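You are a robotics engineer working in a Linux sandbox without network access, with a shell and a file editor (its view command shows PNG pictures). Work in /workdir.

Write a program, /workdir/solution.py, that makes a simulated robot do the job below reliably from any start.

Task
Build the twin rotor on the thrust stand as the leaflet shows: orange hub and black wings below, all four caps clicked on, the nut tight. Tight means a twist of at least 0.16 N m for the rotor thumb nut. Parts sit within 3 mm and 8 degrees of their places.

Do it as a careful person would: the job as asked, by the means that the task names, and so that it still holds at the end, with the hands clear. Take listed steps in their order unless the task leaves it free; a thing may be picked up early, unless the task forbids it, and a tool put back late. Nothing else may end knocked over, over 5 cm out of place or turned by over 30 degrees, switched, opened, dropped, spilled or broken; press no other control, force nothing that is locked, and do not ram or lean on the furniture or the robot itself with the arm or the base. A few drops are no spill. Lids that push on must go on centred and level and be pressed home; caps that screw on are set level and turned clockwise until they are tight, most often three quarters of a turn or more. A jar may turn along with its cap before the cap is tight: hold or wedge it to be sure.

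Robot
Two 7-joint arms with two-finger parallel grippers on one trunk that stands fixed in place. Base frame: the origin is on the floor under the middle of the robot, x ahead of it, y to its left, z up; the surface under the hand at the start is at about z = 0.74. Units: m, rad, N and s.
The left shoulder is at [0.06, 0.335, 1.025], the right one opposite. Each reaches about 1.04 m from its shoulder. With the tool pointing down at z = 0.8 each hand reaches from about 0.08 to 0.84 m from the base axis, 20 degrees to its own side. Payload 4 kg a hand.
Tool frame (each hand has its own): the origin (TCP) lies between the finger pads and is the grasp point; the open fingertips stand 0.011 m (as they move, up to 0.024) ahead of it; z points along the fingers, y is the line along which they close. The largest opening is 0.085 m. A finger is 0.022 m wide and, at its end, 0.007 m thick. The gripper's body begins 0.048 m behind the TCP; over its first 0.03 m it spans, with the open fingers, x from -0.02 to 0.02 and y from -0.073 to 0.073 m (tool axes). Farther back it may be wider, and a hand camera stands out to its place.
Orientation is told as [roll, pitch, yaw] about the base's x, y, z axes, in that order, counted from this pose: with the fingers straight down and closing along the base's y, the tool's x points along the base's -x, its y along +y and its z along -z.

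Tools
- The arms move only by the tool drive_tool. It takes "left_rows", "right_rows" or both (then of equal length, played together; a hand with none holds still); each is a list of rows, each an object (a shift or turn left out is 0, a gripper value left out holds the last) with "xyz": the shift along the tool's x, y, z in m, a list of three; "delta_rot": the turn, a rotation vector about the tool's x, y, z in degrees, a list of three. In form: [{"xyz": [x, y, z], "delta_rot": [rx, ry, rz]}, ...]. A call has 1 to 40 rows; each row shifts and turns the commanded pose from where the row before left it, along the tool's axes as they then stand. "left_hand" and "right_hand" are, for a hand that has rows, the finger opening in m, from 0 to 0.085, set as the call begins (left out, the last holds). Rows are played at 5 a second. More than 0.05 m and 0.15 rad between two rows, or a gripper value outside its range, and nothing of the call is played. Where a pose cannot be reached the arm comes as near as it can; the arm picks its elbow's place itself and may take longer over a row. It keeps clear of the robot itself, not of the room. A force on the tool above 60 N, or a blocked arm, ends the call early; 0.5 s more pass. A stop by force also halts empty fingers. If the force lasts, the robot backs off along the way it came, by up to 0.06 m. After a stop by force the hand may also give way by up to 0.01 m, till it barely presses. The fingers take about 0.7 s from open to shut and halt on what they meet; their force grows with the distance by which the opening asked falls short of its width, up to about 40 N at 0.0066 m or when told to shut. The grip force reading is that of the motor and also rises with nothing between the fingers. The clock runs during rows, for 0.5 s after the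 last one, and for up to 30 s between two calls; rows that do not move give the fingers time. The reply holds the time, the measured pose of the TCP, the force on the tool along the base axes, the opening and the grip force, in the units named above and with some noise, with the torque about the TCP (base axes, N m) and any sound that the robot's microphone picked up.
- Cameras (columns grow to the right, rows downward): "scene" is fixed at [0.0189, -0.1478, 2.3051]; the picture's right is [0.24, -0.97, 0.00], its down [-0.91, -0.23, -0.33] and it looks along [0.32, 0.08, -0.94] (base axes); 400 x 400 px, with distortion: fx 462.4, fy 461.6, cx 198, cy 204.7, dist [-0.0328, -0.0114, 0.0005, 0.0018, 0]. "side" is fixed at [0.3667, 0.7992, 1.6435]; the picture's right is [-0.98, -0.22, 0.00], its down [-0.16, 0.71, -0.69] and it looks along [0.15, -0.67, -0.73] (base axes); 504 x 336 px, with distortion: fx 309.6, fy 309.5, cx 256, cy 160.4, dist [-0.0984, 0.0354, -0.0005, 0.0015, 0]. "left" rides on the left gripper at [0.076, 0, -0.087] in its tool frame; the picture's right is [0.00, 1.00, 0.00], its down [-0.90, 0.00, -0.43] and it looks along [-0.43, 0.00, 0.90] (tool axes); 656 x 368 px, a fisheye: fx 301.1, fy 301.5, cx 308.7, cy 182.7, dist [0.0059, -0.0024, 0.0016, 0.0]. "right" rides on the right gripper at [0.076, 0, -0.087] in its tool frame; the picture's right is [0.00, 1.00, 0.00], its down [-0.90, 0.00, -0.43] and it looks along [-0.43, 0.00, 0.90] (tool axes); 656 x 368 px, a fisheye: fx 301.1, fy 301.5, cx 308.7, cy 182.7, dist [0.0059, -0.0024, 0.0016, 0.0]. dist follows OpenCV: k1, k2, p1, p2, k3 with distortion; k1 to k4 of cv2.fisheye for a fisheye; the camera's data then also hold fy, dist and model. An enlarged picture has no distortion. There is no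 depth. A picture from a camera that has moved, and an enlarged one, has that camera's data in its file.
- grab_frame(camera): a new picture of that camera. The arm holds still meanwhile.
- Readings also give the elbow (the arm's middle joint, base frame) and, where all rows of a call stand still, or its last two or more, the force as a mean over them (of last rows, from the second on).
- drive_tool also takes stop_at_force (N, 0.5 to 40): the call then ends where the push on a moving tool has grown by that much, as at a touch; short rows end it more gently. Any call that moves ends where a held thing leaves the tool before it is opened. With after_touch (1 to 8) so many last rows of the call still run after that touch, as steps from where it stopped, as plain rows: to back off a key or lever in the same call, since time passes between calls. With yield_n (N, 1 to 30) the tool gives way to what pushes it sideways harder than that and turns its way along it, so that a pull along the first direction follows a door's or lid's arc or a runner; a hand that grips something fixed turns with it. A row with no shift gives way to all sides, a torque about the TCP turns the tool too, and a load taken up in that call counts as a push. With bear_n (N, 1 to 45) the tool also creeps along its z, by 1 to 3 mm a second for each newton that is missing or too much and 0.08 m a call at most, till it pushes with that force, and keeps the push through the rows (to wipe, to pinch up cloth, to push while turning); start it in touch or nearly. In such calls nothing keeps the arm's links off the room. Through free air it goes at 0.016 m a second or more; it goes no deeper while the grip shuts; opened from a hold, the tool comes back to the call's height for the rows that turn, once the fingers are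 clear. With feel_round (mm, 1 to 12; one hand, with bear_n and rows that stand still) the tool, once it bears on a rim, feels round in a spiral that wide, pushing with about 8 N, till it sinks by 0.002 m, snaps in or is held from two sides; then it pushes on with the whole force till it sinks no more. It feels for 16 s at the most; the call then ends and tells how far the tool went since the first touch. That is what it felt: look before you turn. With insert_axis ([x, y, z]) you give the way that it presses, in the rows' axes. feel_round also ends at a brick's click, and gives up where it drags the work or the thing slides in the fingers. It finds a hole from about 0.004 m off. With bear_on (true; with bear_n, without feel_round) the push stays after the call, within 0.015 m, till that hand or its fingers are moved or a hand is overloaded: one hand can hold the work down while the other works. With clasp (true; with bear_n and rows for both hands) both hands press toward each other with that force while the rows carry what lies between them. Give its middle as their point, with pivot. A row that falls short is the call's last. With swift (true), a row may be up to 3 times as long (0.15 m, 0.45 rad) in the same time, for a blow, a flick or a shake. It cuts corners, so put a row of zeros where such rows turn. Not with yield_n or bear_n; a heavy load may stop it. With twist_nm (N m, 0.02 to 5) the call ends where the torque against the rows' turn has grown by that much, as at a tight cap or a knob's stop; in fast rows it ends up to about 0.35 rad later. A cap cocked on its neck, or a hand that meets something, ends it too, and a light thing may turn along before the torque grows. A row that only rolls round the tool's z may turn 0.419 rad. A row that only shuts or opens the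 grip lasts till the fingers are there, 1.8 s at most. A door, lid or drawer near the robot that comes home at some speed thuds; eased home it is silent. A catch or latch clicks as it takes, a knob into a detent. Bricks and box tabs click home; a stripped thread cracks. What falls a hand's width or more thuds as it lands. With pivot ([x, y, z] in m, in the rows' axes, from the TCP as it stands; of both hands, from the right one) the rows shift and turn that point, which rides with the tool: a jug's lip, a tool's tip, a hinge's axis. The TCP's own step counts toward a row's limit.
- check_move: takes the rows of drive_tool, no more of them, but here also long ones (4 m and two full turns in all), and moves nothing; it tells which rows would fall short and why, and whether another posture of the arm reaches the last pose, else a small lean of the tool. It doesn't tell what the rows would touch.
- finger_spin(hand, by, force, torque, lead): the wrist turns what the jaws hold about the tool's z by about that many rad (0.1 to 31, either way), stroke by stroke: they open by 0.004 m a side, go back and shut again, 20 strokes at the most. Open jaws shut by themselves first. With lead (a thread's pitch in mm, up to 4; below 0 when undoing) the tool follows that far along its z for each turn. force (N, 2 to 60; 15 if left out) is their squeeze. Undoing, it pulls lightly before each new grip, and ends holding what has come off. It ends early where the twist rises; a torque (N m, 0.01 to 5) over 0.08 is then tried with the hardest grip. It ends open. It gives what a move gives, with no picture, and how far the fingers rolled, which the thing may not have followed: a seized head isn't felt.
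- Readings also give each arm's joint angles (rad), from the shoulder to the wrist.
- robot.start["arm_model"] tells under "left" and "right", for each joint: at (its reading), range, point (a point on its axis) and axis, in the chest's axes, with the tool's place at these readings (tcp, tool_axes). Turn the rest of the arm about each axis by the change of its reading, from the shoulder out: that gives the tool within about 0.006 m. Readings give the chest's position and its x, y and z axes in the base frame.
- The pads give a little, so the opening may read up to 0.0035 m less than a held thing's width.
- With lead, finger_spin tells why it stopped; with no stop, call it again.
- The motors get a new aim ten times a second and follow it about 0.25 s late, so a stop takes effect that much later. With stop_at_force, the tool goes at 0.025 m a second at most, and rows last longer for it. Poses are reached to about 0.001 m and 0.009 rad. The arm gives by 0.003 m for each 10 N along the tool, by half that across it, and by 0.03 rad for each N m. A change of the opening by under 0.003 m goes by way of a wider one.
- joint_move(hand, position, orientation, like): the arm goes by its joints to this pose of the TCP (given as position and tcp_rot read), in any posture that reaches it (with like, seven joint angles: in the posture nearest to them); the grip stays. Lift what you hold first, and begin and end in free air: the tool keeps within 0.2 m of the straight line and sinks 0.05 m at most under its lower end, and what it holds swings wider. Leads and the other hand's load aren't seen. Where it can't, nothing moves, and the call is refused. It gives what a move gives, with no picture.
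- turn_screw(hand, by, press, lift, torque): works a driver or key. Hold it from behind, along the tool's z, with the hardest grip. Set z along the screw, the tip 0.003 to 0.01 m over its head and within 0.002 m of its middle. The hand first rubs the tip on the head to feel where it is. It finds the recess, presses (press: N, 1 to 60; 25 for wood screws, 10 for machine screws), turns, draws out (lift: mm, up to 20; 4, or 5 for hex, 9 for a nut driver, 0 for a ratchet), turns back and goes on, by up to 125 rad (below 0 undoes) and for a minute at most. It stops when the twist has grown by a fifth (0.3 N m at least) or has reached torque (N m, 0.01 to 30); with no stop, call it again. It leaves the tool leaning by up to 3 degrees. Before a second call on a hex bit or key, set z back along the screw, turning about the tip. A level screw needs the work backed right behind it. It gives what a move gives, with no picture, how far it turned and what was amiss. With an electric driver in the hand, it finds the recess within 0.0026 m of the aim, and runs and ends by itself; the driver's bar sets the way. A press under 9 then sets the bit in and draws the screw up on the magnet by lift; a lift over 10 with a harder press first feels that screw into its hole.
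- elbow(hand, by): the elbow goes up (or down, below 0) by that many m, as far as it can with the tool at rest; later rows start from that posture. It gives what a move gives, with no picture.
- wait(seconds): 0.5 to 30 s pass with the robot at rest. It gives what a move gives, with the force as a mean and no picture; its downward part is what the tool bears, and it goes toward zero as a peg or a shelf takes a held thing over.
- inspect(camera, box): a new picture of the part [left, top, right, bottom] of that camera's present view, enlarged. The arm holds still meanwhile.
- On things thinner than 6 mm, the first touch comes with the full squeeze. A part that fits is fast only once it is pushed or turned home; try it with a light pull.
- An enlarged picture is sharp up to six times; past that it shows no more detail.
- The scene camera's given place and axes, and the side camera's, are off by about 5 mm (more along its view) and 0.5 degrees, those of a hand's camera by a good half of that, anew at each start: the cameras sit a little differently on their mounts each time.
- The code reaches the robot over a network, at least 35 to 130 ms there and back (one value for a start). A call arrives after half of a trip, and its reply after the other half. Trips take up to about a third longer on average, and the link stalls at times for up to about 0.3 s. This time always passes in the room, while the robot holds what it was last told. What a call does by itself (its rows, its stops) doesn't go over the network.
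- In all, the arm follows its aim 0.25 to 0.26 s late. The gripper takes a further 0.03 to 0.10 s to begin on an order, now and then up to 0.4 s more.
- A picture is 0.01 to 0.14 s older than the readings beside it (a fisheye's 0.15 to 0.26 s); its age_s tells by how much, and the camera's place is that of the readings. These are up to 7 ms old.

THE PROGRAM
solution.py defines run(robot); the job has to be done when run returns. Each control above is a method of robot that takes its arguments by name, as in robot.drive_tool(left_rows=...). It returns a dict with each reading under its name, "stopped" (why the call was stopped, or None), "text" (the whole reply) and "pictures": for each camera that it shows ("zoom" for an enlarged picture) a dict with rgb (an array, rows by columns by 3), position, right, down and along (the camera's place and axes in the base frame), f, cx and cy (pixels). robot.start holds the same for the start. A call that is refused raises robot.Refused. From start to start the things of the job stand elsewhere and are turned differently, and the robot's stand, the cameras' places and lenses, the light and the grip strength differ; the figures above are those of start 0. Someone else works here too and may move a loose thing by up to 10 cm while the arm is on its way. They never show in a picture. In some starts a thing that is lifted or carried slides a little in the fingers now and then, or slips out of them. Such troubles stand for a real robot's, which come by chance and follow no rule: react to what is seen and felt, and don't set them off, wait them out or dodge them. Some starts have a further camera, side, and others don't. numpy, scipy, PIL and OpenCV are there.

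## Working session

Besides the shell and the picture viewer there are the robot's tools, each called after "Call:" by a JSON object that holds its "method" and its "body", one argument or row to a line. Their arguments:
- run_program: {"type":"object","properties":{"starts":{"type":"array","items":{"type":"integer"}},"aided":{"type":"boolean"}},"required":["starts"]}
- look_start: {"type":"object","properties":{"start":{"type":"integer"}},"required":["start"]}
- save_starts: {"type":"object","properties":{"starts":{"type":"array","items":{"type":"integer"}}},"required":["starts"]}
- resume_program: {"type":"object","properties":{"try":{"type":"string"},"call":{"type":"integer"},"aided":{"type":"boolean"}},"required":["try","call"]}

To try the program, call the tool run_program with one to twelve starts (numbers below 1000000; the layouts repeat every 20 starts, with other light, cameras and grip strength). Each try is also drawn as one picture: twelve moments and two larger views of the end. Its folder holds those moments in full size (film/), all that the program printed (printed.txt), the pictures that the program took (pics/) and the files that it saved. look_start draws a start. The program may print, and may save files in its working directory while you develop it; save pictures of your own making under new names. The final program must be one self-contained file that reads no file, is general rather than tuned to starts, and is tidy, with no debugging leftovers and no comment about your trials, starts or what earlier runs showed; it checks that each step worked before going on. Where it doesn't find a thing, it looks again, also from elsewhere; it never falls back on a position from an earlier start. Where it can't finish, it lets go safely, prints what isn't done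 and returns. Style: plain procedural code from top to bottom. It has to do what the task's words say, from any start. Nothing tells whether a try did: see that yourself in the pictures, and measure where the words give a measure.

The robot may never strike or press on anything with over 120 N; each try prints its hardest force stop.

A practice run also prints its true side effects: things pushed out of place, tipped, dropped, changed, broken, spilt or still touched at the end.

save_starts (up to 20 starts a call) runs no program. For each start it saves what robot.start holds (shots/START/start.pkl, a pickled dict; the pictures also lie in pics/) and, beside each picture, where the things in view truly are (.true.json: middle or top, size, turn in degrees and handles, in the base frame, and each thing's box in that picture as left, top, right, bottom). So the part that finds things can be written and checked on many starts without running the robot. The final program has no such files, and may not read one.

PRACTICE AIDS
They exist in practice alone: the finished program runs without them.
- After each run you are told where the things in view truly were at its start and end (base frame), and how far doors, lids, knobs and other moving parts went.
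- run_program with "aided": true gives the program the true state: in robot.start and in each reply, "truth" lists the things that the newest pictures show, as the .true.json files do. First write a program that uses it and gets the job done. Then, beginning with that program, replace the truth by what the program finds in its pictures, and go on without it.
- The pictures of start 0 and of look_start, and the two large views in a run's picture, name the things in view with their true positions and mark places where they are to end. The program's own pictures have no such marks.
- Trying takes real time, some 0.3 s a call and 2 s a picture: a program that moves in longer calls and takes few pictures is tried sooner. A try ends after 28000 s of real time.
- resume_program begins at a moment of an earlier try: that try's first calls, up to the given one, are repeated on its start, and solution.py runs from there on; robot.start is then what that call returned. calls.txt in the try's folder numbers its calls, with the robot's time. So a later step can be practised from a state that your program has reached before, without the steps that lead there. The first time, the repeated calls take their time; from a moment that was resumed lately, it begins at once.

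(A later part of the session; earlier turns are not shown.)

```bash
cd /workdir; cat src/d_fit.py src/e_find.py
```

```text
# ---------------------------------------------------------------- fitting a shape's edges

def pixels(picture, points):
    """Where points of the base frame appear in a picture."""
    local = (points - picture["frame"][:3, 3]) @ picture["frame"][:3, :3]
    return picture["centre"] + picture["f"] * local[..., :2] / np.maximum(local[..., 2:], 1e-3)


def in_picture(picture, spots, border=3):
    rows, columns = picture["image"].shape[:2]
    return ((spots > border) & (spots < np.array([columns, rows]) - 1 - border)).all(-1)


def sample(image, spots):
    spots = spots.astype(np.float32)
    return cv2.remap(image, spots[..., 0], spots[..., 1], cv2.INTER_LINEAR,
                     borderMode=cv2.BORDER_REPLICATE)


def pixel_size(picture, place):
    depth = (place[:3, 3] - picture["frame"][:3, 3]) @ picture["frame"][:3, 2]
    return max(depth, 0.05) / picture["f"]


def visible_edges(model, place, picture, screens):
    """The edge points that a picture can show (in the part's frame), and their image normals."""
    eye = picture["frame"][None, :3, 3]
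    local_eye = carried(inverse(place), eye)[0]
    edges = [(model["points"], model["tangents"])]
    for x, y, radius, bottom, top in model["posts"]:
        away = local_eye[:2] - (x, y)
        spread = np.arccos(min(1.0, radius / np.linalg.norm(away)))
        for angle in np.arctan2(away[1], away[0]) + np.array([-spread, spread]):
            flank = np.array([x + radius * np.cos(angle), y + radius * np.sin(angle)]) / MM
            edges.append(line((*flank, bottom / MM), (*flank, top / MM)))
    points, tangents = (np.vstack(column) for column in zip(*edges))
    sight = unit(local_eye - points)
    keep = np.linalg.norm(np.cross(sight, tangents), axis=1) > 0.3
    keep &= (points[:, 2] < model["dome"]) | ((points * sight)[:, :2].sum(1) < 0)
    keep &= ~hidden(model["solids"], points, local_eye, -0.1 * MM)
    placed = carried(place, points)
    for solids, where in list(screens) + picture["screens"]:
        back = inverse(where)
        keep &= ~hidden(solids, carried(back, placed), carried(back, eye)[0], 0.3 * MM)
    spots = pixels(picture, placed)
    keep &= in_picture(picture, spots)
    along = unit(pixels(picture, carried(place, points + 1e-4 * tangents)) - spots)
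    return points[keep], np.c_[-along[:, 1], along[:, 0]][keep]


def nearest_edges(picture, spots, normals, span):
    """Offset along each normal to the strongest edge within span pixels, and its strength."""
    offsets = np.arange(-int(span) - 3, int(span) + 4)
    along = np.c_[normals[:, 1], -normals[:, 0]]
    across = spots[:, None] + offsets[:, None] * normals[:, None]
    profile = sum(sample(picture["tones"], across + k * along[:, None]) for k in (-1.5, 0, 1.5)) / 3
    slope = np.linalg.norm(ndimage.gaussian_filter1d(profile, 0.9, axis=1, order=1), axis=2)
    peaks = (slope[:, 1:-1] >= slope[:, :-2]) & (slope[:, 1:-1] > slope[:, 2:])
    worth = peaks * slope[:, 1:-1] * np.exp(-(offsets[1:-1] / span) ** 2)
    best, rows = worth.argmax(1) + 1, np.arange(len(spots))
    before, peak, after = (slope[rows, best + k] for k in (-1, 0, 1))
    fine = np.clip(0.5 * (before - after) / np.minimum(before - 2 * peak + after, -1e-6), -1, 1)
    return offsets[best] + fine, peak * peaks[rows, best - 1]


def fit(model, place, pictures, sigma, screens=(), prior=None, pivot=None,
        spans=(2.5, 1.5, 1.0, 0.6, 0.6)):
    """Moves a shape onto the edges in the pictures; returns its frame and the share of edges seen.

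    sigma is how far (mm, degrees) it may be from prior, along the axes of the frame pivot;
    spans are the search widths in mm, one for each round.
    """
    prior = place if prior is None else prior
    pivot = prior if pivot is None else pivot
    sigma = np.array(sigma, float) * np.repeat([MM, DEG], 3) + 1e-7
    base = inverse(pivot) @ prior
    start = inverse(pivot) @ place @ inverse(base)
    change = np.r_[start[:3, 3], Rotation.from_matrix(start[:3, :3]).as_euler("xyz")]
    nudges = np.vstack([np.zeros(6), 1e-5 * np.eye(6)])
    share = 0.0
    for span in spans:
        places = pivot @ frame(*(change + nudges).T) @ base
        slopes, misses, strengths, sizes = [], [], [], []
        for picture in pictures:
            points, normals = visible_edges(model, places[0], picture, screens)
            if len(points):
                size = pixel_size(picture, places[0])
                spots = pixels(picture, carried(places, points))
                miss, strength = nearest_edges(picture, spots[0], normals,
                                               max(2.0, span * MM / size))
                slopes.append(((spots[1:] - spots[0]) * normals).sum(2).T * size / 1e-5)
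                misses.append(miss * size)
                strengths.append(strength)
                sizes.append(np.full(len(points), size))
        if sum(map(len, misses)) < 12:
            return place, 0.0
        slope, miss, strength, size = map(np.concatenate, (slopes, misses, strengths, sizes))
        noise = np.maximum(0.25 * span * MM, 0.6 * size)
        step = np.zeros(6)
        for _ in range(5):
            left = miss - slope @ step
            weight = strength / (strength + 0.02) / (1 + (left / noise) ** 2) / (4 * noise) ** 2
            step = np.linalg.solve(slope.T * weight @ slope + np.diag(sigma ** -2),
                                   slope.T @ (weight * miss) - change / sigma ** 2)
        change = change + step
        share = np.mean((np.abs(left) < np.maximum(0.45 * MM, 1.2 * size)) & (strength > 0.008))
    return pivot @ frame(*change) @ base, share


def best_places(model, places, pictures, step, screens=(), count=1):
    """Those of many frames, about step apart, whose edges match the pictures best."""
    middle = places[len(places) // 2]
    total = np.zeros(len(places))
    for picture in pictures:
        points, normals = visible_edges(model, middle, picture, screens)
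        if len(points) < 12:
            continue
        every = len(points) // 120 + 1
        points, normals = points[::every], normals[::every].astype(np.float32)
        blur = max(0.8, 0.45 * step / pixel_size(picture, middle))
        smooth = cv2.GaussianBlur(picture["tones"], (0, 0), blur)
        spots = pixels(picture, carried(places, points))
        ahead, behind = (sample(smooth, spots + k * blur * normals) for k in (1, -1))
        contrast = np.linalg.norm(ahead - behind, axis=2) * in_picture(picture, spots)
        total += (contrast / (contrast + 0.06)).mean(1)
    return places[np.argsort(-total)[:count]]


def grid(*ranges):
    """Frames on a grid; each of the six ranges is 0 or (reach, step), in mm or degrees."""
    axes = [np.arange(-(span[0] // span[1]), span[0] // span[1] + 1) * span[1] * scale
            if span else np.zeros(1) for span, scale in zip(ranges, np.repeat([MM, DEG], 3))]
    return frame(*(values.ravel() for values in np.meshgrid(*axes, indexing="ij")))


# ---------------------------------------------------------------- finding things by their colours

def dots(xs, ys, z):
    return np.array([[x, y, z] for x in xs for y in ys]) * MM


def hoop(radius, z):
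    return ring(radius, z)[0][::int(2 + radius / 4)]


def hub_looks(colour):
    return [(colour, dots([41], [0], 6)), (colour, hoop(8.3, 34)),
            (colour, dots([-43, -38, -18, 18, 38, 43], [-6, 0, 6], 8)),
            ("not " + colour, dots([-52, 52], [-5, 5], 3)),
            ("not " + colour, dots([-40, -30, 30, 40], [-20, 20], 6))]


def wing_looks(colour, tip):
    return [(tip, dots([140], [0], 5)), (tip, dots([134, 140, 146], [-4, 4], 7)),
            (colour, dots([55, 75, 95, 115, 124], [-8, 0, 8], 8)),
            (colour, dots([8, 16, 24, 32], [-3, 3], 11)),
            ("not " + tip, dots([135, 145, 156], [-17, 17], 5))]


def on_leaflet(ups, ys):
    return np.array([[148 * up, y, 264 * up] for up in ups for y in ys]) * MM


# What each thing looks like from above: patches of points with their colour.
LOOKS = {
    "leaflet": [("white", on_leaflet([0.03], [0])),
                ("white", on_leaflet([0.04, 0.1], range(-200, 201, 25))),
                ("white", on_leaflet([0.05, 0.1, 0.2, 0.3, 0.4], [-200, 200])),
                ("not white", dots([-12], range(-200, 201, 50), 0)),
                ("not white", on_leaflet([0.02, 0.06, 0.1], [-226])),
                ("not white", on_leaflet([0.02, 0.06, 0.1], [226]))],
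    "rest": [("wood", dots([0], [40], 5)), ("wood", dots([-62, 62], [-45, -20, 0, 20, 45], 5)),
             ("wood", dots([-40, -15, 15, 40], [-47, 47], 5)),
             ("not wood", dots([-78, 78], [-45, -20, 20, 45], 3)),
             ("not wood", dots([-55, -20, 20, 55], [-63, 63], 3))],
    "stand": [("black", dots([38], [0], 12)), ("black", dots([-50, 50], [-45, -20, 20, 45], 12)),
              ("black", dots([-25, 0, 25], [-69, 69], 12)), ("metal", dots([-7, 7], [-25, 25], 34)),
              ("not black", dots([-64, 64], [-60, -20, 20, 60], 3)),
              ("not black", dots([-40, 0, 40], [-84, 84], 3))],
    "panel": [("shade", dots([0], [0], 16)), ("metal", hoop(8.7, 16)),
              ("brown", dots([-32, -16, 0, 16, 32], [-32, 32], 3)),
              ("brown", dots([-32, 32], [-16, 0, 16], 3)), ("brown", hoop(20, 3))],
    "orange hub": hub_looks("orange"),
    "blue hub": hub_looks("blue"),
    "motor": [("shade", dots([0], [0], 20)), ("coil", hoop(14, 20)), ("not coil", hoop(29, 8)),
              ("shade", hoop(21, 17)), ("not coil", dots([-3, 3], [-3, 3], 20))],
    "black wing": wing_looks("black", "orange"),
    "white wing": wing_looks("white", "blue"),
    "nut": [("yellow", dots([10], [0], 16)), ("yellow", hoop(12, 16)), ("not yellow", hoop(24, 8))],
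    "cap": [("red", dots([0], [0], 14)), ("red", hoop(4.5, 14)), ("not red", hoop(15, 7))],
    "spacer": [("shade", dots([0], [0], 20)), ("shade", hoop(2.5, 20)), ("metal", hoop(8.3, 20)),
               ("not coil", hoop(15, 18)), ("not black", hoop(24, 8)), ("not white", hoop(17, 10))],
}
FURNITURE = ("stand", "leaflet", "rest", "wall")
# The turn after which a thing looks the same again; 0 for round things.
PERIOD = {"leaflet": 2 * np.pi, "rest": np.pi, "stand": np.pi, "panel": np.pi / 2,
          "orange hub": np.pi, "blue hub": np.pi, "black wing": 2 * np.pi, "white wing": 2 * np.pi,
          "motor": 0, "nut": 0, "cap": 0, "spacer": 0}


def table_grey(pictures):
    colours = np.vstack([picture["image"][:340:4, ::4].reshape(-1, 3) for picture in pictures])
    plain = (colours.max(1) < 1.35 * colours.min(1)) & (colours.min(1) > 60)
    return np.percentile(colours[plain], 60, axis=0).astype(np.float32)


def colour_maps(picture):
    """For each colour, how well each pixel has it (0 to 1), in the light of the table's grey."""
    if "colours" not in picture:
        balanced = picture["image"] / arms[picture["hand"]]["grey"]
        hue, sat, value = cv2.split(cv2.cvtColor(balanced, cv2.COLOR_RGB2HSV))

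        def ramp(values, zero, one):
            return np.clip((values - zero) / (one - zero), 0, 1)

        def tint(middle, width):
            return ramp(np.abs(wrap(hue - middle, 360)), width + 3, width)

        vivid, pale = ramp(sat, 0.25, 0.4), ramp(sat, 0.3, 0.15)
        picture["colours"] = {
            "red": tint(0, 7) * vivid * ramp(value, 0.4, 0.7), "yellow": tint(42, 5) * vivid,
            "orange": tint(18, 5) * vivid, "blue": tint(222, 12) * vivid,
            "wood": tint(34, 8) * ramp(sat, 0.2, 0.3),
            "brown": tint(13, 11) * ramp(sat, 0.08, 0.2),
            "coil": cv2.dilate(tint(23, 12) * ramp(sat, 0.15, 0.3), np.ones((3, 3))),
            "black": ramp(value, 0.85, 0.6) * pale, "white": ramp(value, 1.1, 1.35) * pale,
            "shade": ramp(value, 1.0, 0.65), "metal": ramp(value, 0.45, 0.75) * pale}
    return picture["colours"]


def colour_at(picture, colour, points):
    spots = pixels(picture, points)
    columns, rows = np.moveaxis(np.clip(spots + 0.5, 0, len(picture["image"]) - 1).astype(int), -1, 0)
    values = colour_maps(picture)[colour.removeprefix("not ")][rows, columns]
    return (1 - values if colour.startswith("not ") else values) * in_picture(picture, spots)


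def colour_score(kind, picture, places):
    score = 1.0
    for colour, points in LOOKS[kind][1:]:
        score = score * colour_at(picture, colour, carried(places, points)).mean(-1)
    return score


def in_sight(picture, points, screens):
    seen = in_picture(picture, pixels(picture, points))
    for solids, where in list(screens) + picture["screens"]:
        back = inverse(where)
        eye = carried(back, picture["frame"][None, :3, 3])[0]
        seen[seen] = ~hidden(solids, carried(back, points[seen]), eye, 0)
    return seen


def colour_guesses(kind, picture, area, screens):
    """Scores and frames where the colours of a picture suggest the thing, within an area."""
    step = (5 if kind in FURNITURE else 2) * MM
    colour, (anchor,) = LOOKS[kind][0]
    xs, ys = np.meshgrid(np.arange(*area[0], step), np.arange(*area[1], step))
    seeds = np.c_[xs.ravel(), ys.ravel(), np.full(xs.size, TABLE + anchor[2])]
    seeds = seeds[colour_at(picture, colour, seeds) > 0.5]
    seeds = seeds[in_sight(picture, seeds, screens)]
    if kind == "panel":
        seeds = seeds[colour_at(picture, "brown", seeds[:, None] + hoop(25, -13)).mean(1) > 0.5]
    if not len(seeds):
        return []
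    best, yaws = np.zeros(len(seeds)), np.zeros(len(seeds))
    places = np.tile(np.eye(4), (len(seeds), 1, 1))
    turns = (-25 * DEG, 26 * DEG) if kind == "leaflet" else (0, PERIOD[kind] or DEG)
    for yaw in np.arange(*turns, 5 * DEG):
        places[:] = frame(yaw=yaw)
        places[:, :3, 3] = seeds - places[0, :3, :3] @ anchor
        score = colour_score(kind, picture, places)
        yaws[score > best] = yaw
        best = np.maximum(best, score)
    guesses = []
    while best.max() > 0.12 and len(guesses) < 8:
        index = best.argmax()
        guesses.append((best[index], frame(*seeds[index], yaw=yaws[index]) @ frame(*-anchor)))
        best[np.linalg.norm(seeds - seeds[index], axis=1) < 0.015] = 0
    return guesses


def looseness(kind):
    """How far (mm, degrees) a thing on the table may be from a first guess at it."""
    if "wing" in kind:
        return [5, 5, 5, 8, 5, 5]
    return [5, 5, 0.3, 0, 0, 5 if PERIOD[kind] else 0]


def unrolled(place, across=None):
    """A wing's frame turned about its root till its y axis lies along across, or else level."""
    across = np.cross([0, 0, 1], place[:3, 0]) if across is None else across
    across = unit(across * np.sign(across @ place[:3, 1]))
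    up = unit(np.cross(place[:3, 0], across))
    root = frame(0.015, 0, ROOT_HEIGHT / 2)
    result = place @ root
    result[:3, :3] = np.transpose([np.cross(across, up), across, up])
    return result @ inverse(root)


def middle(kind, place):
    return place @ frame(0.07 if "wing" in kind else 0.0)


def overlap(kind, place, things):
    """Whether the middle of a thing would lie in or on one of some others."""
    point = carried(middle(kind, place), np.array([[0, 0, 0.006]]))
    for thing in things:
        local = carried(inverse(thing["place"]), point)
        if distance_to(SHAPES[thing["kind"]]["bulk"], local)[0] < 0.005:
            return True
    return False


def find(kind, pictures, area, count, screens=()):
    """Up to count things of a kind that the pictures show on the table, the surest first.

    A place counts for less where a close look has failed to show that kind before.
    """
    guesses = [guess for picture in (pictures if count else [])
               for guess in colour_guesses(kind, picture, area, screens)]
    found, tried = [], []
    for _, guess in sorted(guesses, key=lambda guess: -guess[0])[:12 + 6 * count]:
        sure = [thing for thing in found if thing["score"] > 0.55]
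        if len(sure) == count:
            break
        if overlap(kind, guess, sure) or any(gap(guess, other) < 0.006 for other in tried):
            continue
        probes = carried(guess, np.vstack([points for _, points in LOOKS[kind]]))
        views = [picture for picture in pictures if in_sight(picture, probes, screens).mean() > 0.8]
        place = guess
        if kind in FURNITURE:
            places = guess @ grid((24, 4), (24, 4), 0, 0, 0, (6, 3))
            place = best_places(SHAPES[kind], places, views, 4 * MM, screens)[0]
        place, share = fit(SHAPES[kind], place, views, looseness(kind), screens,
                           spans=(5, 4, 3, 2, 1.5, 1))
        tried += [guess, place]
        if share:
            colours = np.mean([colour_score(kind, picture, place) ** 0.5 for picture in views])
            doubts = sum(other == kind and gap(place, where) < 0.008
                         for other, where in world["doubts"])
            found.append({"kind": kind, "place": unrolled(place) if "wing" in kind else place,
                          "score": share * colours * 0.7 ** doubts})
    things = []
    for thing in sorted(found, key=lambda thing: -thing["score"]):
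        if thing["score"] > 0.15 and not overlap(kind, thing["place"], things):
            things.append(thing)
    return things[:count]
```

```bash
cd /workdir; cat src/f_reach.py src/g_calibrate.py
```

```text
# ---------------------------------------------------------------- reach and room

WRIST, STRETCH = 0.3096, 0.70
PARK = {hand: np.array([0.42, 0.55 * SIDE[hand], 1.08, 0, 0, 2.6 * SIDE[hand]]) for hand in HANDS}


def forward(hand, joints):
    """For a stack of joint angles: the tool's frames, their Jacobians and the elbow's heights."""
    model = arms[hand]["model"]
    place = np.tile(world["chest"], (len(joints), 1, 1))
    turn = np.tile(np.eye(4), (len(joints), 1, 1))
    axes, points = [], []
    for axis, point, angle in zip(unit(np.array(model["axis"])), np.array(model["point"]),
                                  (joints - model["at"]).T):
        axes.append(place[:, :3, :3] @ axis)
        points.append(place[:, :3, :3] @ point + place[:, :3, 3])
        cross = np.cross(np.eye(3), axis)
        turn[:, :3, :3] = (np.eye(3) + np.multiply.outer(np.sin(angle), cross)
                           + np.multiply.outer(1 - np.cos(angle), cross @ cross))
        turn[:, :3, 3] = point - turn[:, :3, :3] @ point
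        place = place @ turn
    tool = np.eye(4)
    tool[:3] = np.transpose([*model["tool_axes"], model["tcp"]])
    tools, axes, points = place @ tool, np.stack(axes, 1), np.stack(points, 1)
    jacobians = np.concatenate([np.cross(axes, tools[:, None, :3, 3] - points), axes], -1)
    return tools, np.swapaxes(jacobians, 1, 2), points[:, 3, 2]


def follow(hand, joints, goals):
    """The least joint motion that brings the tool to nearby goals, and what then remains."""
    for _ in range(2):
        tools, jacobians, elbows = forward(hand, joints)
        turns = np.cross(tools[:, :3, :3], goals[:, :3, :3], axis=1).sum(2) / 2
        misses = np.c_[goals[:, :3, 3] - tools[:, :3, 3], turns]
        flipped = np.swapaxes(jacobians, 1, 2)
        step = flipped @ np.linalg.solve(jacobians @ flipped + 2e-5 * np.eye(6), misses[..., None])
        joints = joints + np.clip(step[..., 0], -0.5, 0.5)
    return joints, np.linalg.norm(misses[:, :3], axis=1), elbows


def along_paths(paths, count):
    """Each of a stack of paths (lists of poses) with every piece cut into count steps."""
    shares = (np.arange(count)[:, None] + 1) / count
    poses = paths[:, :-1, None] + shares * np.diff(paths, axis=1)[:, :, None]
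    return poses.reshape(len(paths), -1, 6)


def strain(hand, paths):
    """How hard each path is on the arm, coming from its parking place; infinite if out of reach."""
    poses = along_paths(np.concatenate([np.tile(PARK[hand], (len(paths), 1, 1)), paths], 1), 6)
    lowest, highest = np.transpose(arms[hand]["model"]["range"])
    lowest[3] += 0.12
    joints = np.tile(arms[hand]["home"], (len(paths), 1))
    worst = np.zeros(len(paths))
    for goals in np.swapaxes(tool_frame(poses), 0, 1):
        joints, misses, elbows = follow(hand, joints, goals)
        margin = np.minimum(joints - lowest, highest - joints)
        cost = 3 * np.exp(-np.maximum(margin, 0) / 0.15).sum(1) + 10 * np.maximum(1.15 - elbows, 0)
        cost += 0.25 * np.exp(-joints[:, 3])
        worst = np.maximum(worst, np.where((margin.min(1) < 0) | (misses > 0.02), np.inf, cost))
    return worst


def wrist_offset(hand, poses):
    """From the shoulder to the wrist."""
    shoulder = world["chest"] @ np.r_[arms[hand]["model"]["point"][1], 1]
    return (tool_frame(poses) @ [0, 0, -WRIST, 1] - shoulder)[..., :3]


def wound(hand, tools):
    """The poses of tool frames, with the yaw in the range through which that wrist can turn."""
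    offset = wrist_offset(hand, tool_pose(tools))
    return tool_pose(tools, np.arctan2(offset[..., 1], offset[..., 0]) + SIDE[hand] * np.pi)


def ready(hand, poses):
    """The upright poses in front of the robot in which a hand turns to face its next poses."""
    result = np.zeros_like(poses) + [0.48, 0.25 * SIDE[hand], 1.07, 0, 0, 0]
    result[..., 5] = SIDE[hand] * np.clip(SIDE[hand] * poses[..., 5], 0.25, 5.65)
    return result


def backed(poses, distance):
    """Poses drawn back along the fingers."""
    result = np.array(poses, float)
    result[..., :3] -= distance * tool_frame(poses)[..., :3, 2]
    return result


def aloft(hand, poses):
    """Poses raised to the height for travel, and drawn in as far as the arm's length requires."""
    result = np.array(poses, float)
    result[..., 2] = np.maximum(result[..., 2], TABLE + SHAFT_TIP + 0.07)
    offset = wrist_offset(hand, result)
    span = np.linalg.norm(offset[..., :2], axis=-1, keepdims=True)
    most = np.sqrt(STRETCH ** 2 - offset[..., 2:] ** 2)
    result[..., :2] += unit(offset[..., :2]) * (np.clip(span, 0.25, most) - span)
    return result


def skin(solids, spacing):
    """Points all over the surfaces of solids."""
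    def steps(start, end):
        return np.linspace(start, end, int((end - start) / spacing) + 2)

    points = []
    for kind, size in solids:
        if kind == "block":
            cloud = np.stack(np.meshgrid(*map(steps, *size)), -1).reshape(-1, 3)
            points.append(cloud[((cloud == size[0]) | (cloud == size[1])).any(1)])
        else:
            angles, heights = np.meshgrid(steps(0, 2 * np.pi * size[2]) / size[2], steps(*size[3:]))
            points.append(np.c_[size[0] + size[2] * np.cos(angles).ravel(),
                                size[1] + size[2] * np.sin(angles).ravel(), heights.ravel()])
    return np.vstack(points)


def distance_to(solids, points):
    """The distance from each point to the nearest solid; below zero inside one."""
    points, distances = np.ascontiguousarray(points.T), []
    for kind, size in solids:
        if kind == "block":
            over = np.maximum(size[0, :, None] - points, points - size[1, :, None])
        else:
            over = np.stack([np.hypot(points[0] - size[0], points[1] - size[1]) - size[2],
                             np.maximum(size[3] - points[2], points[2] - size[4])])
        distances.append(np.sqrt((np.maximum(over, 0) ** 2).sum(0)) + np.minimum(over.max(0), 0))
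    return np.min(distances, axis=0)


def crowding(places, points, things, margin=0.0):
    """How close points that ride along paths of frames come to things; infinite at a touch."""
    cloud = (places[..., :3, :].reshape(-1, 4).astype(np.float32)
             @ np.vstack([points.T, np.ones(len(points))]).astype(np.float32))
    cloud = cloud.reshape(-1, 3, len(points))
    lowest, highest = cloud.min(2), cloud.max(2)
    room = np.full((len(things) + 1, len(cloud)), 0.03)
    room[-1] = lowest[:, 2] - TABLE + 0.004
    for thing, nearest in zip(things, room):
        model = SHAPES[thing["kind"]]
        corners = carried(thing["place"], model["corners"]).astype(np.float32)
        low, high = corners.min(0) - 0.014, corners.max(0) + 0.014
        near = np.flatnonzero(((lowest < high) & (highest > low)).all(1))
        close = cloud[near]
        rows, columns = np.nonzero(((close > low[:, None]) & (close < high[:, None])).all(1))
        if len(rows):
            local = carried(inverse(thing["place"]), close[rows, :, columns])
            np.minimum.at(nearest, near[rows], distance_to(model["bulk"], local))
    free = room.reshape(len(room), len(places), -1).min(2) - margin
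    return np.where(free > 0.0004, np.exp(-np.abs(free) / 0.003), np.inf).sum(0)


def hand_crowding(tools, opening, things, slack=0.0):
    """The crowding of a hand, whose fingertips may come closer to things than the rest of it."""
    fingers = finger_solids(opening)
    tips, links = fingers[0:2] + fingers[4:6], fingers[2:4] + fingers[6:8]
    return (crowding(tools, skin(tips, 0.006), things, -slack)
            + crowding(tools, skin(links + HAND_SOLIDS, 0.013), things, 0.004 - slack))


def in_reach(robot, hand, path):
    """Whether the robot itself says that a hand can follow a path from where it is."""
    start = arms[hand]["aim"]
    rows, _ = rows_along(start, between([start, *path], 0.2, 0.5)[1:])
    return "fall short" not in robot.check_move(**{hand + "_rows": rows})["text"]


def keep_way(hand, path):
    """Keeps a path as the way back, in short steps from its viewpoint on."""
    arms[hand]["way"] = np.vstack([between(path[:3]), between(path[2:], 0.012)[1:]])


def set_out(robot, hand, path, count, first=0, **options):
    """Follows the first poses of a path, and comes to rest."""
    keep_way(hand, path)
    travel(robot, hand, path[first:count], rest=3, **options)


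def withdraw(robot, hand):
    """Takes a hand back the way it came."""
    way = arms[hand]["way"]
    passed = way[:apart(way, arms[hand]["tool"]).argmin()] if len(way) else way
    if len(passed) and (stopped := drive(robot, hand, passed[::-1])["stopped"]):
        raise Setback(stopped.split(";")[0])
    arms[hand]["way"] = []


def park(robot, hand):
    """Takes a hand out of the way, and its arm back into its usual posture."""
    arm = arms[hand]
    withdraw(robot, hand)
    if arm["aim"][2] < TABLE + SHAFT_TIP + 0.06:
        drive(robot, hand, [aloft(hand, arm["aim"])])
    drive(robot, hand, [PARK[hand]])
    if np.abs(arm["joints"] - arm["home"]).max() > 0.45 or apart(PARK[hand], arm["tool"]) > 0.01:
        note(robot.joint_move(hand=hand, position=PARK[hand][:3].tolist(),
                              orientation=PARK[hand][3:].tolist(), like=arm["home"].tolist()))
        arm["aim"] = tool_pose(arm["tool"], PARK[hand][5])


def wake(robot):
    """Takes in what the start tells about the robot."""
    note(robot.start)
    world.update(chest=frame(*robot.start["chest position"]), things=[], doubts=[])
    world["chest"][:3, :3] = np.transpose(robot.start["chest axes"])
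    for hand, arm in arms.items():
        arm.update(model=robot.start["arm_model"][hand], lens=robot.start["pictures"][hand],
                   aim=tool_pose(arm["tool"]), calibration=np.zeros(9), way=[], load=None)
        home = np.array([[-0.55, 0.27, 0.0, 1.44, 0.0, 1.44, 1.09]])
        arm["home"] = follow(hand, home, tool_frame([PARK[hand]]))[0][0]


# ---------------------------------------------------------------- calibrating on the stand's screws

def socket_pixel(picture, point):
    """Where the dark socket of the screw near a point appears; None if it doesn't show."""
    step = 0.1 * MM
    xs, ys = np.mgrid[-110:111, -110:111] * step
    points = point + np.stack([xs, ys, 0 * xs], -1)
    spots = pixels(picture, points)
    grey = np.log(sample(picture["image"].mean(2).astype(np.float32), spots) + 10)
    radius = np.hypot(xs, ys)[70:-70, 70:-70]
    head, socket = (radius > 2.7 * MM) & (radius < 3.5 * MM), radius < 2 * MM
    match = cv2.filter2D(grey, -1, (head / head.sum() - socket / socket.sum()).astype(np.float32))
    best = np.unravel_index(match.argmax(), match.shape)
    if match[best] > 0.3 and in_picture(picture, spots[best], 15):
        return spots[best]
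    return None


def solve_calibration(pictures, stand):
    """The camera's calibration, the stand's frame as that hand knows it, and the typical miss."""
    sightings = []
    for index, picture in enumerate(pictures):
        screws = carried(stand, SCREWS)
        seen = in_sight(picture, screws, [(SHAPES["stand"]["solids"][1:], stand)])
        for screw, point in zip(SCREWS[seen], screws[seen]):
            spot = socket_pixel(picture, point)
            if spot is not None:
                sightings.append((index, screw, spot))

    def moved_stand(values):
        return stand @ frame(*values[9:12], yaw=values[12])

    def misses(values):
        views = [placed_picture(picture, values[:9]) for picture in pictures]
        place = moved_stand(values)
        off = [(pixels(views[index], carried(place, screw[None]))[0] - spot)
               * pixel_size(views[index], place) / (0.15 * MM) for index, screw, spot in sightings]
        turns = [Rotation.from_matrix(view["tool"][:3, :3] @ view["reading"][:3, :3].T).as_rotvec()
                 / 0.0015 for view in views]
        return np.concatenate(off + turns + [values / 0.006])

    solved = least_squares(misses, np.zeros(13), x_scale=1e-3, loss="soft_l1")
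    miss = np.median(np.abs(solved.fun[:2 * len(sightings)])) * 0.15 * MM
    return solved.x[:9], moved_stand(solved.x), miss if len(sightings) >= 14 else np.inf


def view_poses(hand, point, distance, tilt, yaws):
    """Poses from which the camera sees a point a little short of the fingertips."""
    tools = tool_frame([[0, 0, 0, 0, -tilt, yaw] for yaw in yaws])
    tools[:, :3, 3] = point - (tools @ MOUNT @ [0, -0.3 * distance, distance, 1])[:, :3]
    return wound(hand, tools)


def calibration_views(hand, stand):
    """Five poses above the shaft's tip that differ as much as they can, ordered by their yaw."""
    point, yaws = stand[:3, 3] + [0, 0, SCREWS[0, 2]], np.arange(0, 360, 15) * DEG
    poses = np.vstack([view_poses(hand, point, distance, tilt * DEG, yaws)
                       for distance, tilt in ((0.31, 0), (0.32, 20), (0.35, 35), (0.42, 35))])
    poses = poses[poses[:, 2] > TABLE + SHAFT_TIP + 0.025]
    cost = (strain(hand, np.stack([ready(hand, poses), poses], 1))
            + hand_crowding(tool_frame(poses)[:, None], 0.085, world["things"]))
    poses = poses[cost < max(2.0, np.sort(cost)[8])]
    turns = tool_frame(poses)[:, :3, :3].reshape(-1, 9)
    chosen = [np.abs(poses[:, 5]).argmax()]
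    while len(chosen) < 5:
        chosen.append(np.linalg.norm(turns[:, None] - turns[chosen], axis=2).min(1).argmax())
    return sorted(poses[chosen], key=lambda pose: -abs(pose[5]))


def calibrate(robot, hand, stand):
    """Calibrates a hand's camera, with more pictures if the first ones don't agree."""
    pictures = []
    for rise in (0.0, 0.02, 0.01):
        for pose in calibration_views(hand, stand):
            drive(robot, hand, [shifted(pose, dz=rise)], rest=3)
            pictures.append(snap(robot, hand, stand[:3, 3], 0.095))
        calibration, place, miss = solve_calibration(pictures, stand)
        if miss < 0.25 * MM:
            arms[hand].update(calibration=calibration, stand=place)
            return True
    return False
```

```bash
cd /workdir; cat src/h_plan.py src/i_stock.py
```

```text
# ---------------------------------------------------------------- choosing hand and grip

WIDTH = {"motor": 44 * MM, "spacer": 22 * MM, "cap": 16 * MM, "nut": 32 * MM, "panel": 24 * MM,
         "orange hub": 22 * MM, "blue hub": 22 * MM, "black wing": 16 * MM, "white wing": 16 * MM}
# How far above a part's foot the fingertips end.
GRIP_HEIGHT = {"motor": 3 * MM, "spacer": 3 * MM, "cap": 2.5 * MM, "nut": 2.5 * MM,
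               "panel": 5 * MM, "orange hub": 15 * MM, "blue hub": 15 * MM}
# Grips on a wing's root: cost, the hand's lean toward the tip and to the side (degrees), and the
# place of the pads' lowest corner (mm). Only the first group clears the walls of a hub.
HUB_GRIPS = [(0, 15, 0, 24, 4.4), (0.1, 25, 0, 22, 3.7), (0.4, 38, 0, 21, 2.6),
             (0.6, 0, 0, 14, 6.5), (0.9, -25, 0, 20, 3), (1.5, -15, 0, -6, 6.5)]
TABLE_GRIPS = [(0, 0, 0, 30, 3), (0.8, 0, 0, 4, 3), (0.8, 0, 8, 30, 4.6), (0.8, 0, -8, 30, 4.6),
               (1.6, 0, 15, 30, 6.5), (1.6, 0, -15, 30, 6.5)]


def grip_frame(kind, yaw, tilt, corner, height, camera):
    """The tool's frame in a part's frame, with the pads' lowest corner at (corner, height).

    The hand leans toward the x axis, turned by yaw; its camera is on the "low" or "high" side.
    """
    tip = frame(yaw=yaw) @ frame(corner, 0, height, 0, tilt) @ frame(-11 * MM)
    turn = frame(yaw=np.pi * (camera == "low")) @ FINGERS_DOWN
    return tip @ turn @ frame(z=-tip_reach(WIDTH[kind]))


def grips(kind, mounting):
    """The ways to hold a part: their costs, and the tool's frames in the part's before and after
    the fingers shut. These differ where the pads roll a wing to lie flat against them."""
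    options, upright = [], mounting and kind == "nut"
    for camera in ("low", "high"):
        if "wing" in kind:
            for cost, outward, roll, corner, height in HUB_GRIPS + TABLE_GRIPS * (not mounting):
                yaw, tips = np.pi * (outward < 0), frame(z=height * MM)
                hold = grip_frame(kind, yaw, abs(outward) * DEG, np.cos(yaw) * corner * MM,
                                  height * MM, camera)
                options.append((cost, tips @ frame(roll=roll * DEG) @ inverse(tips) @ hold, hold))
        else:
            for tilt in np.array(([0] if upright else [0, 15, 25, 38, 50])[camera == "high":]) * DEG:
                corner = max(4, 11 - 12 * np.sin(tilt)) * MM
                for yaw in np.array([0, 25, -25, 40, -40] if "hub" in kind else [0]) * DEG:
                    hold = grip_frame(kind, yaw, tilt, corner, GRIP_HEIGHT[kind], camera)
                    options.append((1.5 * tilt ** 2 + 0.5 * abs(yaw), hold, hold))
    return tuple(np.array(column) for column in zip(*options))


def likenesses(kind):
    """The turns about a part's bore that leave it looking the same."""
    return frame(yaw=np.arange(0, 2 * np.pi - 0.01, PERIOD[kind] or 15 * DEG))


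def paths_through(hand, viewpoints, above, poses):
    """A path has five poses: ready, aloft, a viewpoint, plumb above its end, and the end."""
    return np.stack([ready(hand, poses), aloft(hand, viewpoints), viewpoints, above, poses], 1)


def pick_paths(hand, tools):
    """Paths to parts, with a viewpoint that is drawn back along the fingers."""
    poses = wound(hand, tools)
    above = shifted(poses, dz=0.016)
    return paths_through(hand, backed(above, 0.05), above, poses)


def place_paths(hand, tools, goal):
    """Paths to seats; over a pin the viewpoint is to one side, so that the hub shows."""
    poses = wound(hand, tools)
    above = shifted(poses, dz=goal["rim"] + 0.008)
    across = tools[:, :2, 1]
    outward = (across * (poses[:, :2] - world["stand"][:2, 3])).sum(1, keepdims=True) > -0.005
    aside = np.where(outward, 1, -1) * across * 0.025 * ("hub" in goal["base"])
    return paths_through(hand, shifted(above, *aside.T), above, shifted(poses, dz=0.002))


def path_costs(hand, paths, kind, held, opening, things, part=None, slack=0.0):
    """What it takes to follow each path with open fingers, and all but its end with a part held."""
    tools = tool_frame(along_paths(paths, 4))
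    others = [thing for thing in things if thing is not part]
    load = skin(SHAPES[kind]["bulk"], 0.008)
    cost = np.where(np.linalg.norm(wrist_offset(hand, paths[:, -1]), axis=1) < 0.78, 0.0, np.inf)
    for test in (lambda able: 2 * hand_crowding(tools[able, -1:], opening, things, slack),
                 lambda able: strain(hand, paths[able]),
                 lambda able: hand_crowding(tools[able], opening, things, slack),
                 lambda able: crowding(tools[able, :-4] @ held[able, None], load, others, -slack)):
        able = np.isfinite(cost)
        if able.any():
            cost[able] += test(able)
    return cost


def blindness(paths, part, things):
    """The share of a part that the camera would not see from the viewpoint of each path."""
    points = SHAPES[part["kind"]]["points"]
    points = carried(part["place"], points[::len(points) // 20])
    eyes = np.repeat((tool_frame(paths[:, 2]) @ MOUNT)[:, :3, 3], len(points), 0)
    points = np.tile(points, (len(paths), 1))
    unseen = np.zeros(len(points), bool)
    for thing in things:
        if thing.get("mounted"):
            back = inverse(thing["place"])
            unseen |= hidden(SHAPES[thing["kind"]]["bulk"], carried(back, points),
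                             carried(back, eyes), 0)
    return unseen.reshape(len(paths), -1).mean(1)


def plans(parts, goal, things):
    """Ways to bring one of some parts of a kind to a goal, the easiest first.

    Parts near the stand are preferred, since the growing rotor makes them harder to reach.
    """
    kind, found = goal["kind"], []
    efforts, grasps, holds = grips(kind, goal["base"] != "table")
    turns = likenesses(kind)
    opened, shut = ((turns @ tools[:, None]).reshape(-1, 4, 4) for tools in (grasps, holds))
    held = np.repeat(inverse(holds), len(turns), 0)
    for hand in HANDS:
        within = [part for part in parts if SIDE[hand] * part["place"][1, 3] > -0.28]
        if not within or SIDE[hand] * goal["seat"][1, 3] < -0.28:
            continue
        brings = place_paths(hand, goal["seat"] @ shut, goal)
        placing = path_costs(hand, brings, kind, held, WIDTH[kind] + 0.008, things)
        useful = np.repeat(np.isfinite(placing).reshape(len(holds), -1).any(1), len(turns))
        for part in within if useful.any() else []:
            fetches = pick_paths(hand, part["place"] @ opened)
            picking = np.full(len(opened), np.inf)
            for opening, extra in ((WIDTH[kind] + 0.012, 0.0), (WIDTH[kind] + 0.006, 1.0)):
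                if np.isinf(picking).all():
                    picking[useful] = extra + path_costs(hand, fetches[useful], kind, held[useful],
                                                         opening, things, part)
                    spread = opening
            picking += 5 * blindness(fetches, part, things)
            picking += 4 * min(gap(part["place"], world["stand"]), 0.3)
            for grip, effort in enumerate(efforts):
                own = np.arange(len(turns)) + grip * len(turns)
                swing = np.abs(fetches[own, None, -1, 5] - brings[own, -1, 5])
                total = effort + picking[own, None] + placing[own] + 0.1 * swing
                first, second = np.unravel_index(total.argmin(), total.shape)
                if np.isfinite(total.min()):
                    found.append({"cost": total.min(), "hand": hand, "grip": grip, "part": part,
                                  "goal": goal, "opening": spread, "hold": holds[grip],
                                  "grasp": turns[first] @ grasps[grip],
                                  "picked": turns[first], "fetch": fetches[own[first]],
                                  "placed": turns[second], "bring": brings[own[second]]})
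    return sorted(found, key=lambda plan: plan["cost"])


# ---------------------------------------------------------------- the leaflet's steps

def rotor(hub, wing):
    return [(kind, hub, frame(yaw=end) @ frame(PIN_RADIUS, 0, height))
            for kind, height in ((wing, HUB_FLOOR), ("cap", HUB_FLOOR + ROOT_HEIGHT))
            for end in (0, np.pi)]


# Each step: the part, what it goes on, and its seat in the frame of that.
STEPS = [("motor", "stand", frame(z=FLANGE)),
         ("orange hub", "stand", frame(z=60 * MM, yaw=np.pi / 2)),
         *rotor("orange hub", "black wing"),
         ("spacer", "stand", frame(z=94 * MM)),
         ("motor", "stand", frame(z=114 * MM)),
         ("blue hub", "stand", frame(z=134 * MM)),
         *rotor("blue hub", "white wing"),
         ("panel", "stand", frame(z=168 * MM)),
         ("nut", "stand", frame(z=SHOULDER))]


def named(kind, things):
    return next(thing for thing in things if thing["kind"] == kind)


def loose(kind, things):
    return [thing for thing in things if thing["kind"] == kind and not thing.get("mounted")]


def without(part, things):
    return [thing for thing in things if thing is not part]


def step_goal(index, things):
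    """Where the part of a step goes; rim is the height of the shaft's or pin's tip over that."""
    kind, base, local = STEPS[index]
    return {"kind": kind, "base": base, "local": local,
            "seat": named(base, things)["place"] @ local,
            "rim": (SHAFT_TIP if base == "stand" else PIN_TOP) - local[2, 3]}


def table_goal(kind, seat):
    return {"kind": kind, "base": "table", "seat": seat, "rim": 0.03}


def finished_rotor():
    things = [{"kind": "stand", "place": world["stand"]}]
    for index, (kind, _, _) in enumerate(STEPS):
        things.append({"kind": kind, "place": step_goal(index, things)["seat"]})
    return things


def free_seats(part):
    """Places on the table that are clear of all things and of the finished rotor, the best first."""
    kind = part["kind"]
    taken = np.vstack([carried(thing["place"], skin(SHAPES[thing["kind"]]["bulk"], 0.02))[:, :2]
                       for thing in without(part, world["things"]) + finished_rotor()])
    yaws = np.arange(0, PERIOD[kind] or 0.1, 45 * DEG)
    xs, ys, yaws = (values.ravel() for values in np.meshgrid(
        np.arange(0.25, 0.8, 0.02), np.arange(-0.55, 0.55, 0.02), yaws))
    seats = frame(xs, ys, TABLE, yaw=yaws)
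    outlines = carried(seats, skin(SHAPES[kind]["bulk"], 0.04))[..., :2]
    clearance = KDTree(taken).query(outlines, distance_upper_bound=0.09)[0].min(1).clip(0, 0.09)
    worth = clearance - 0.15 * np.hypot(xs - 0.45, np.abs(ys) - 0.2)
    worth[(clearance < 0.03) | (world["table"].find_simplex(outlines) < 0).any(1)] = -np.inf
    chosen = []
    while np.isfinite(worth.max()) and len(chosen) < 24:
        best = worth.argmax()
        chosen.append(seats[best])
        worth[(gap(seats, seats[best]) < 0.12) & (yaws == yaws[best])] = -np.inf
    return chosen


def plans_aside(part, goal=None, later=()):
    """Ways to put a part elsewhere on the table, from where it has a way to its goal later on."""
    for seat in free_seats(part):
        options = plans([part], table_goal(part["kind"], seat), world["things"])
        moved = dict(part, place=seat)
        if options and (goal is None or easy(plans([moved], goal, without(part, later) + [moved]))):
            return options
    return []


def easy(options):
    return bool(options) and options[0]["cost"] < 7


def awkward_parts(first):
    """Rehearses the steps from one on; lists each hard part with its goal and the things by then."""
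    things, found = world["things"], []
    for index in range(first, len(STEPS)):
        goal = step_goal(index, things)
        parts = loose(goal["kind"], things)
        options = plans(parts, goal, things)
        part = options[0]["part"] if options else next(iter(parts), None)
        if part and not easy(options):
            found.append((part, goal, things))
        things = without(part, things) + [{"kind": goal["kind"], "place": goal["seat"],
                                           "mounted": True}]
    return found


def next_plans(index):
    """Ways to do a step, or to set aside a part that is hard to reach or that a wing would shut in."""
    things = world["things"]
    goal = step_goal(index, things)
    parts = loose(goal["kind"], things)
    first_wing = "wing" in goal["kind"] and "hub" in STEPS[index - 1][0]
    for part, its_goal, later in awkward_parts(index) if first_wing else []:
        if aside := plans_aside(part, its_goal, later):
            return aside
    options = plans(parts, goal, things)
    for part in [] if easy(options) else parts:
        if aside := plans_aside(part, goal, things):
            return aside
    neighbours = [thing for thing in things if thing["kind"] in WIDTH and not thing.get("mounted")
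                  and any(0 < gap(thing["place"], part["place"]) < 0.16 for part in parts)]
    for neighbour in [] if options else neighbours:
        if plans(parts, goal, without(neighbour, things)) and (aside := plans_aside(neighbour)):
            return aside
    return options


# ---------------------------------------------------------------- taking stock

# Two rounds of viewpoints for the left hand, mirrored for the right: x, y, pitch and yaw (degrees).
VIEWPOINTS = [[(0.38, 0.40, 0, 90), (0.62, 0.40, 0, 90), (0.62, 0.10, 0, 90), (0.38, 0.10, 0, 90),
               (0.40, 0.25, -40, 25)],
              [(0.58, 0.50, 0, 180), (0.62, 0.12, 0, 180), (0.63, 0.28, 0, 270),
               (0.38, 0.28, 0, 270), (0.45, 0.02, 0, 270)]]


def survey(robot, viewpoints):
    """Wide pictures of the table, by one hand after the other."""
    pictures = []
    for hand, arm in arms.items():
        for x, y, pitch, yaw in viewpoints:
            pose = np.array([x, y * SIDE[hand], 1.07, 0, pitch * DEG, yaw * DEG * SIDE[hand]])
            drive(robot, hand, [pose], rest=2, opening=0.085)
            pictures.append(snap(robot, hand, (arm["tool"] @ MOUNT @ [0, 0, 1, 1])[:3], 1))
        if "grey" not in arm:
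            arm["grey"] = table_grey(pictures[-len(viewpoints):-1])
        park(robot, hand)
    return pictures


def screens_of(things, extent="solids"):
    return [(SHAPES[thing["kind"]][extent], thing["place"]) for thing in things]


def screens_near(thing):
    return screens_of(other for other in without(thing, world["things"])
                      if other["kind"] != "wall" and gap(other["place"], thing["place"]) < 0.3)


def find_stand(robot, pictures):
    """Finds the stand and calibrates both hand cameras on it; tells whether that worked."""
    world["things"] = find("stand", pictures, [(0.3, 0.85), (-0.3, 0.3)], 1)
    for hand in HANDS:
        calibrated = bool(world["things"]) and calibrate(robot, hand, world["things"][0]["place"])
        park(robot, hand)
        if not calibrated:
            return False
        log(hand, arms[hand]["calibration"] * 1000, fmt(arms[hand]["stand"]))  # dev
    x, y = np.mean([arm["stand"][:2, 3] for arm in arms.values()], 0)
    stand = world["stand"] = frame(x, y, TABLE, yaw=wrap(heading(arms["left"]["stand"]), np.pi))
    world["things"] = [{"kind": "stand", "place": stand, "mounted": True},
                       {"kind": "wall", "place": stand}]
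    return True


def find_things(pictures):
    """Finds what lies round the stand; tells whether all parts still to go on are among it."""
    pictures = [placed_picture(shot, arms[shot["hand"]]["calibration"]) for shot in pictures]
    x, y = world["stand"][:2, 3]
    area = [(x - 0.3, x + 0.39), (y - 0.65, y + 0.6)]
    mounted = [thing for thing in world["things"] if thing.get("mounted")]
    screens = screens_of(mounted, "bulk")
    leaflet = (loose("leaflet", world["things"])
               or find("leaflet", pictures, [(x + 0.05, x + 0.39), area[1]], 1, screens))
    screens += screens_of(leaflet)
    things = mounted + loose("wall", world["things"]) + leaflet
    things += find("rest", pictures, area, 2, screens)
    wanted = [kind for kind, _, _ in STEPS[len(mounted) - 1:]]
    for kind in dict.fromkeys(wanted):
        things += find(kind, pictures, area, wanted.count(kind), screens)
    world["things"] = things
    log("; ".join("%s %.2f %s" % (t["kind"], t["score"], (t["place"][:2, 3] * 1000).round()) for t in things if "score" in t and not t.get("mounted")))  # dev
    corners = [carried(thing["place"], SHAPES[thing["kind"]]["corners"])[:, :2]
               for thing in things if thing["kind"] != "wall" and thing.get("score", 1) > 0.4]
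    world.setdefault("table", Delaunay(np.vstack(corners)))
    sure = [thing["kind"] for thing in things
            if not thing.get("mounted") and thing.get("score", 0) > 0.4]
    return bool(leaflet) and all(sure.count(kind) == wanted.count(kind) for kind in wanted)


def take_stock(robot):
    """Finds all things anew, from further viewpoints if the first ones leave some out."""
    pictures = []
    for viewpoints in VIEWPOINTS:
        pictures += survey(robot, viewpoints)
        if ("stand" in world or find_stand(robot, pictures)) and find_things(pictures):
            return
    if "stand" not in world:
        raise Setback("the stand isn't to be seen")
```

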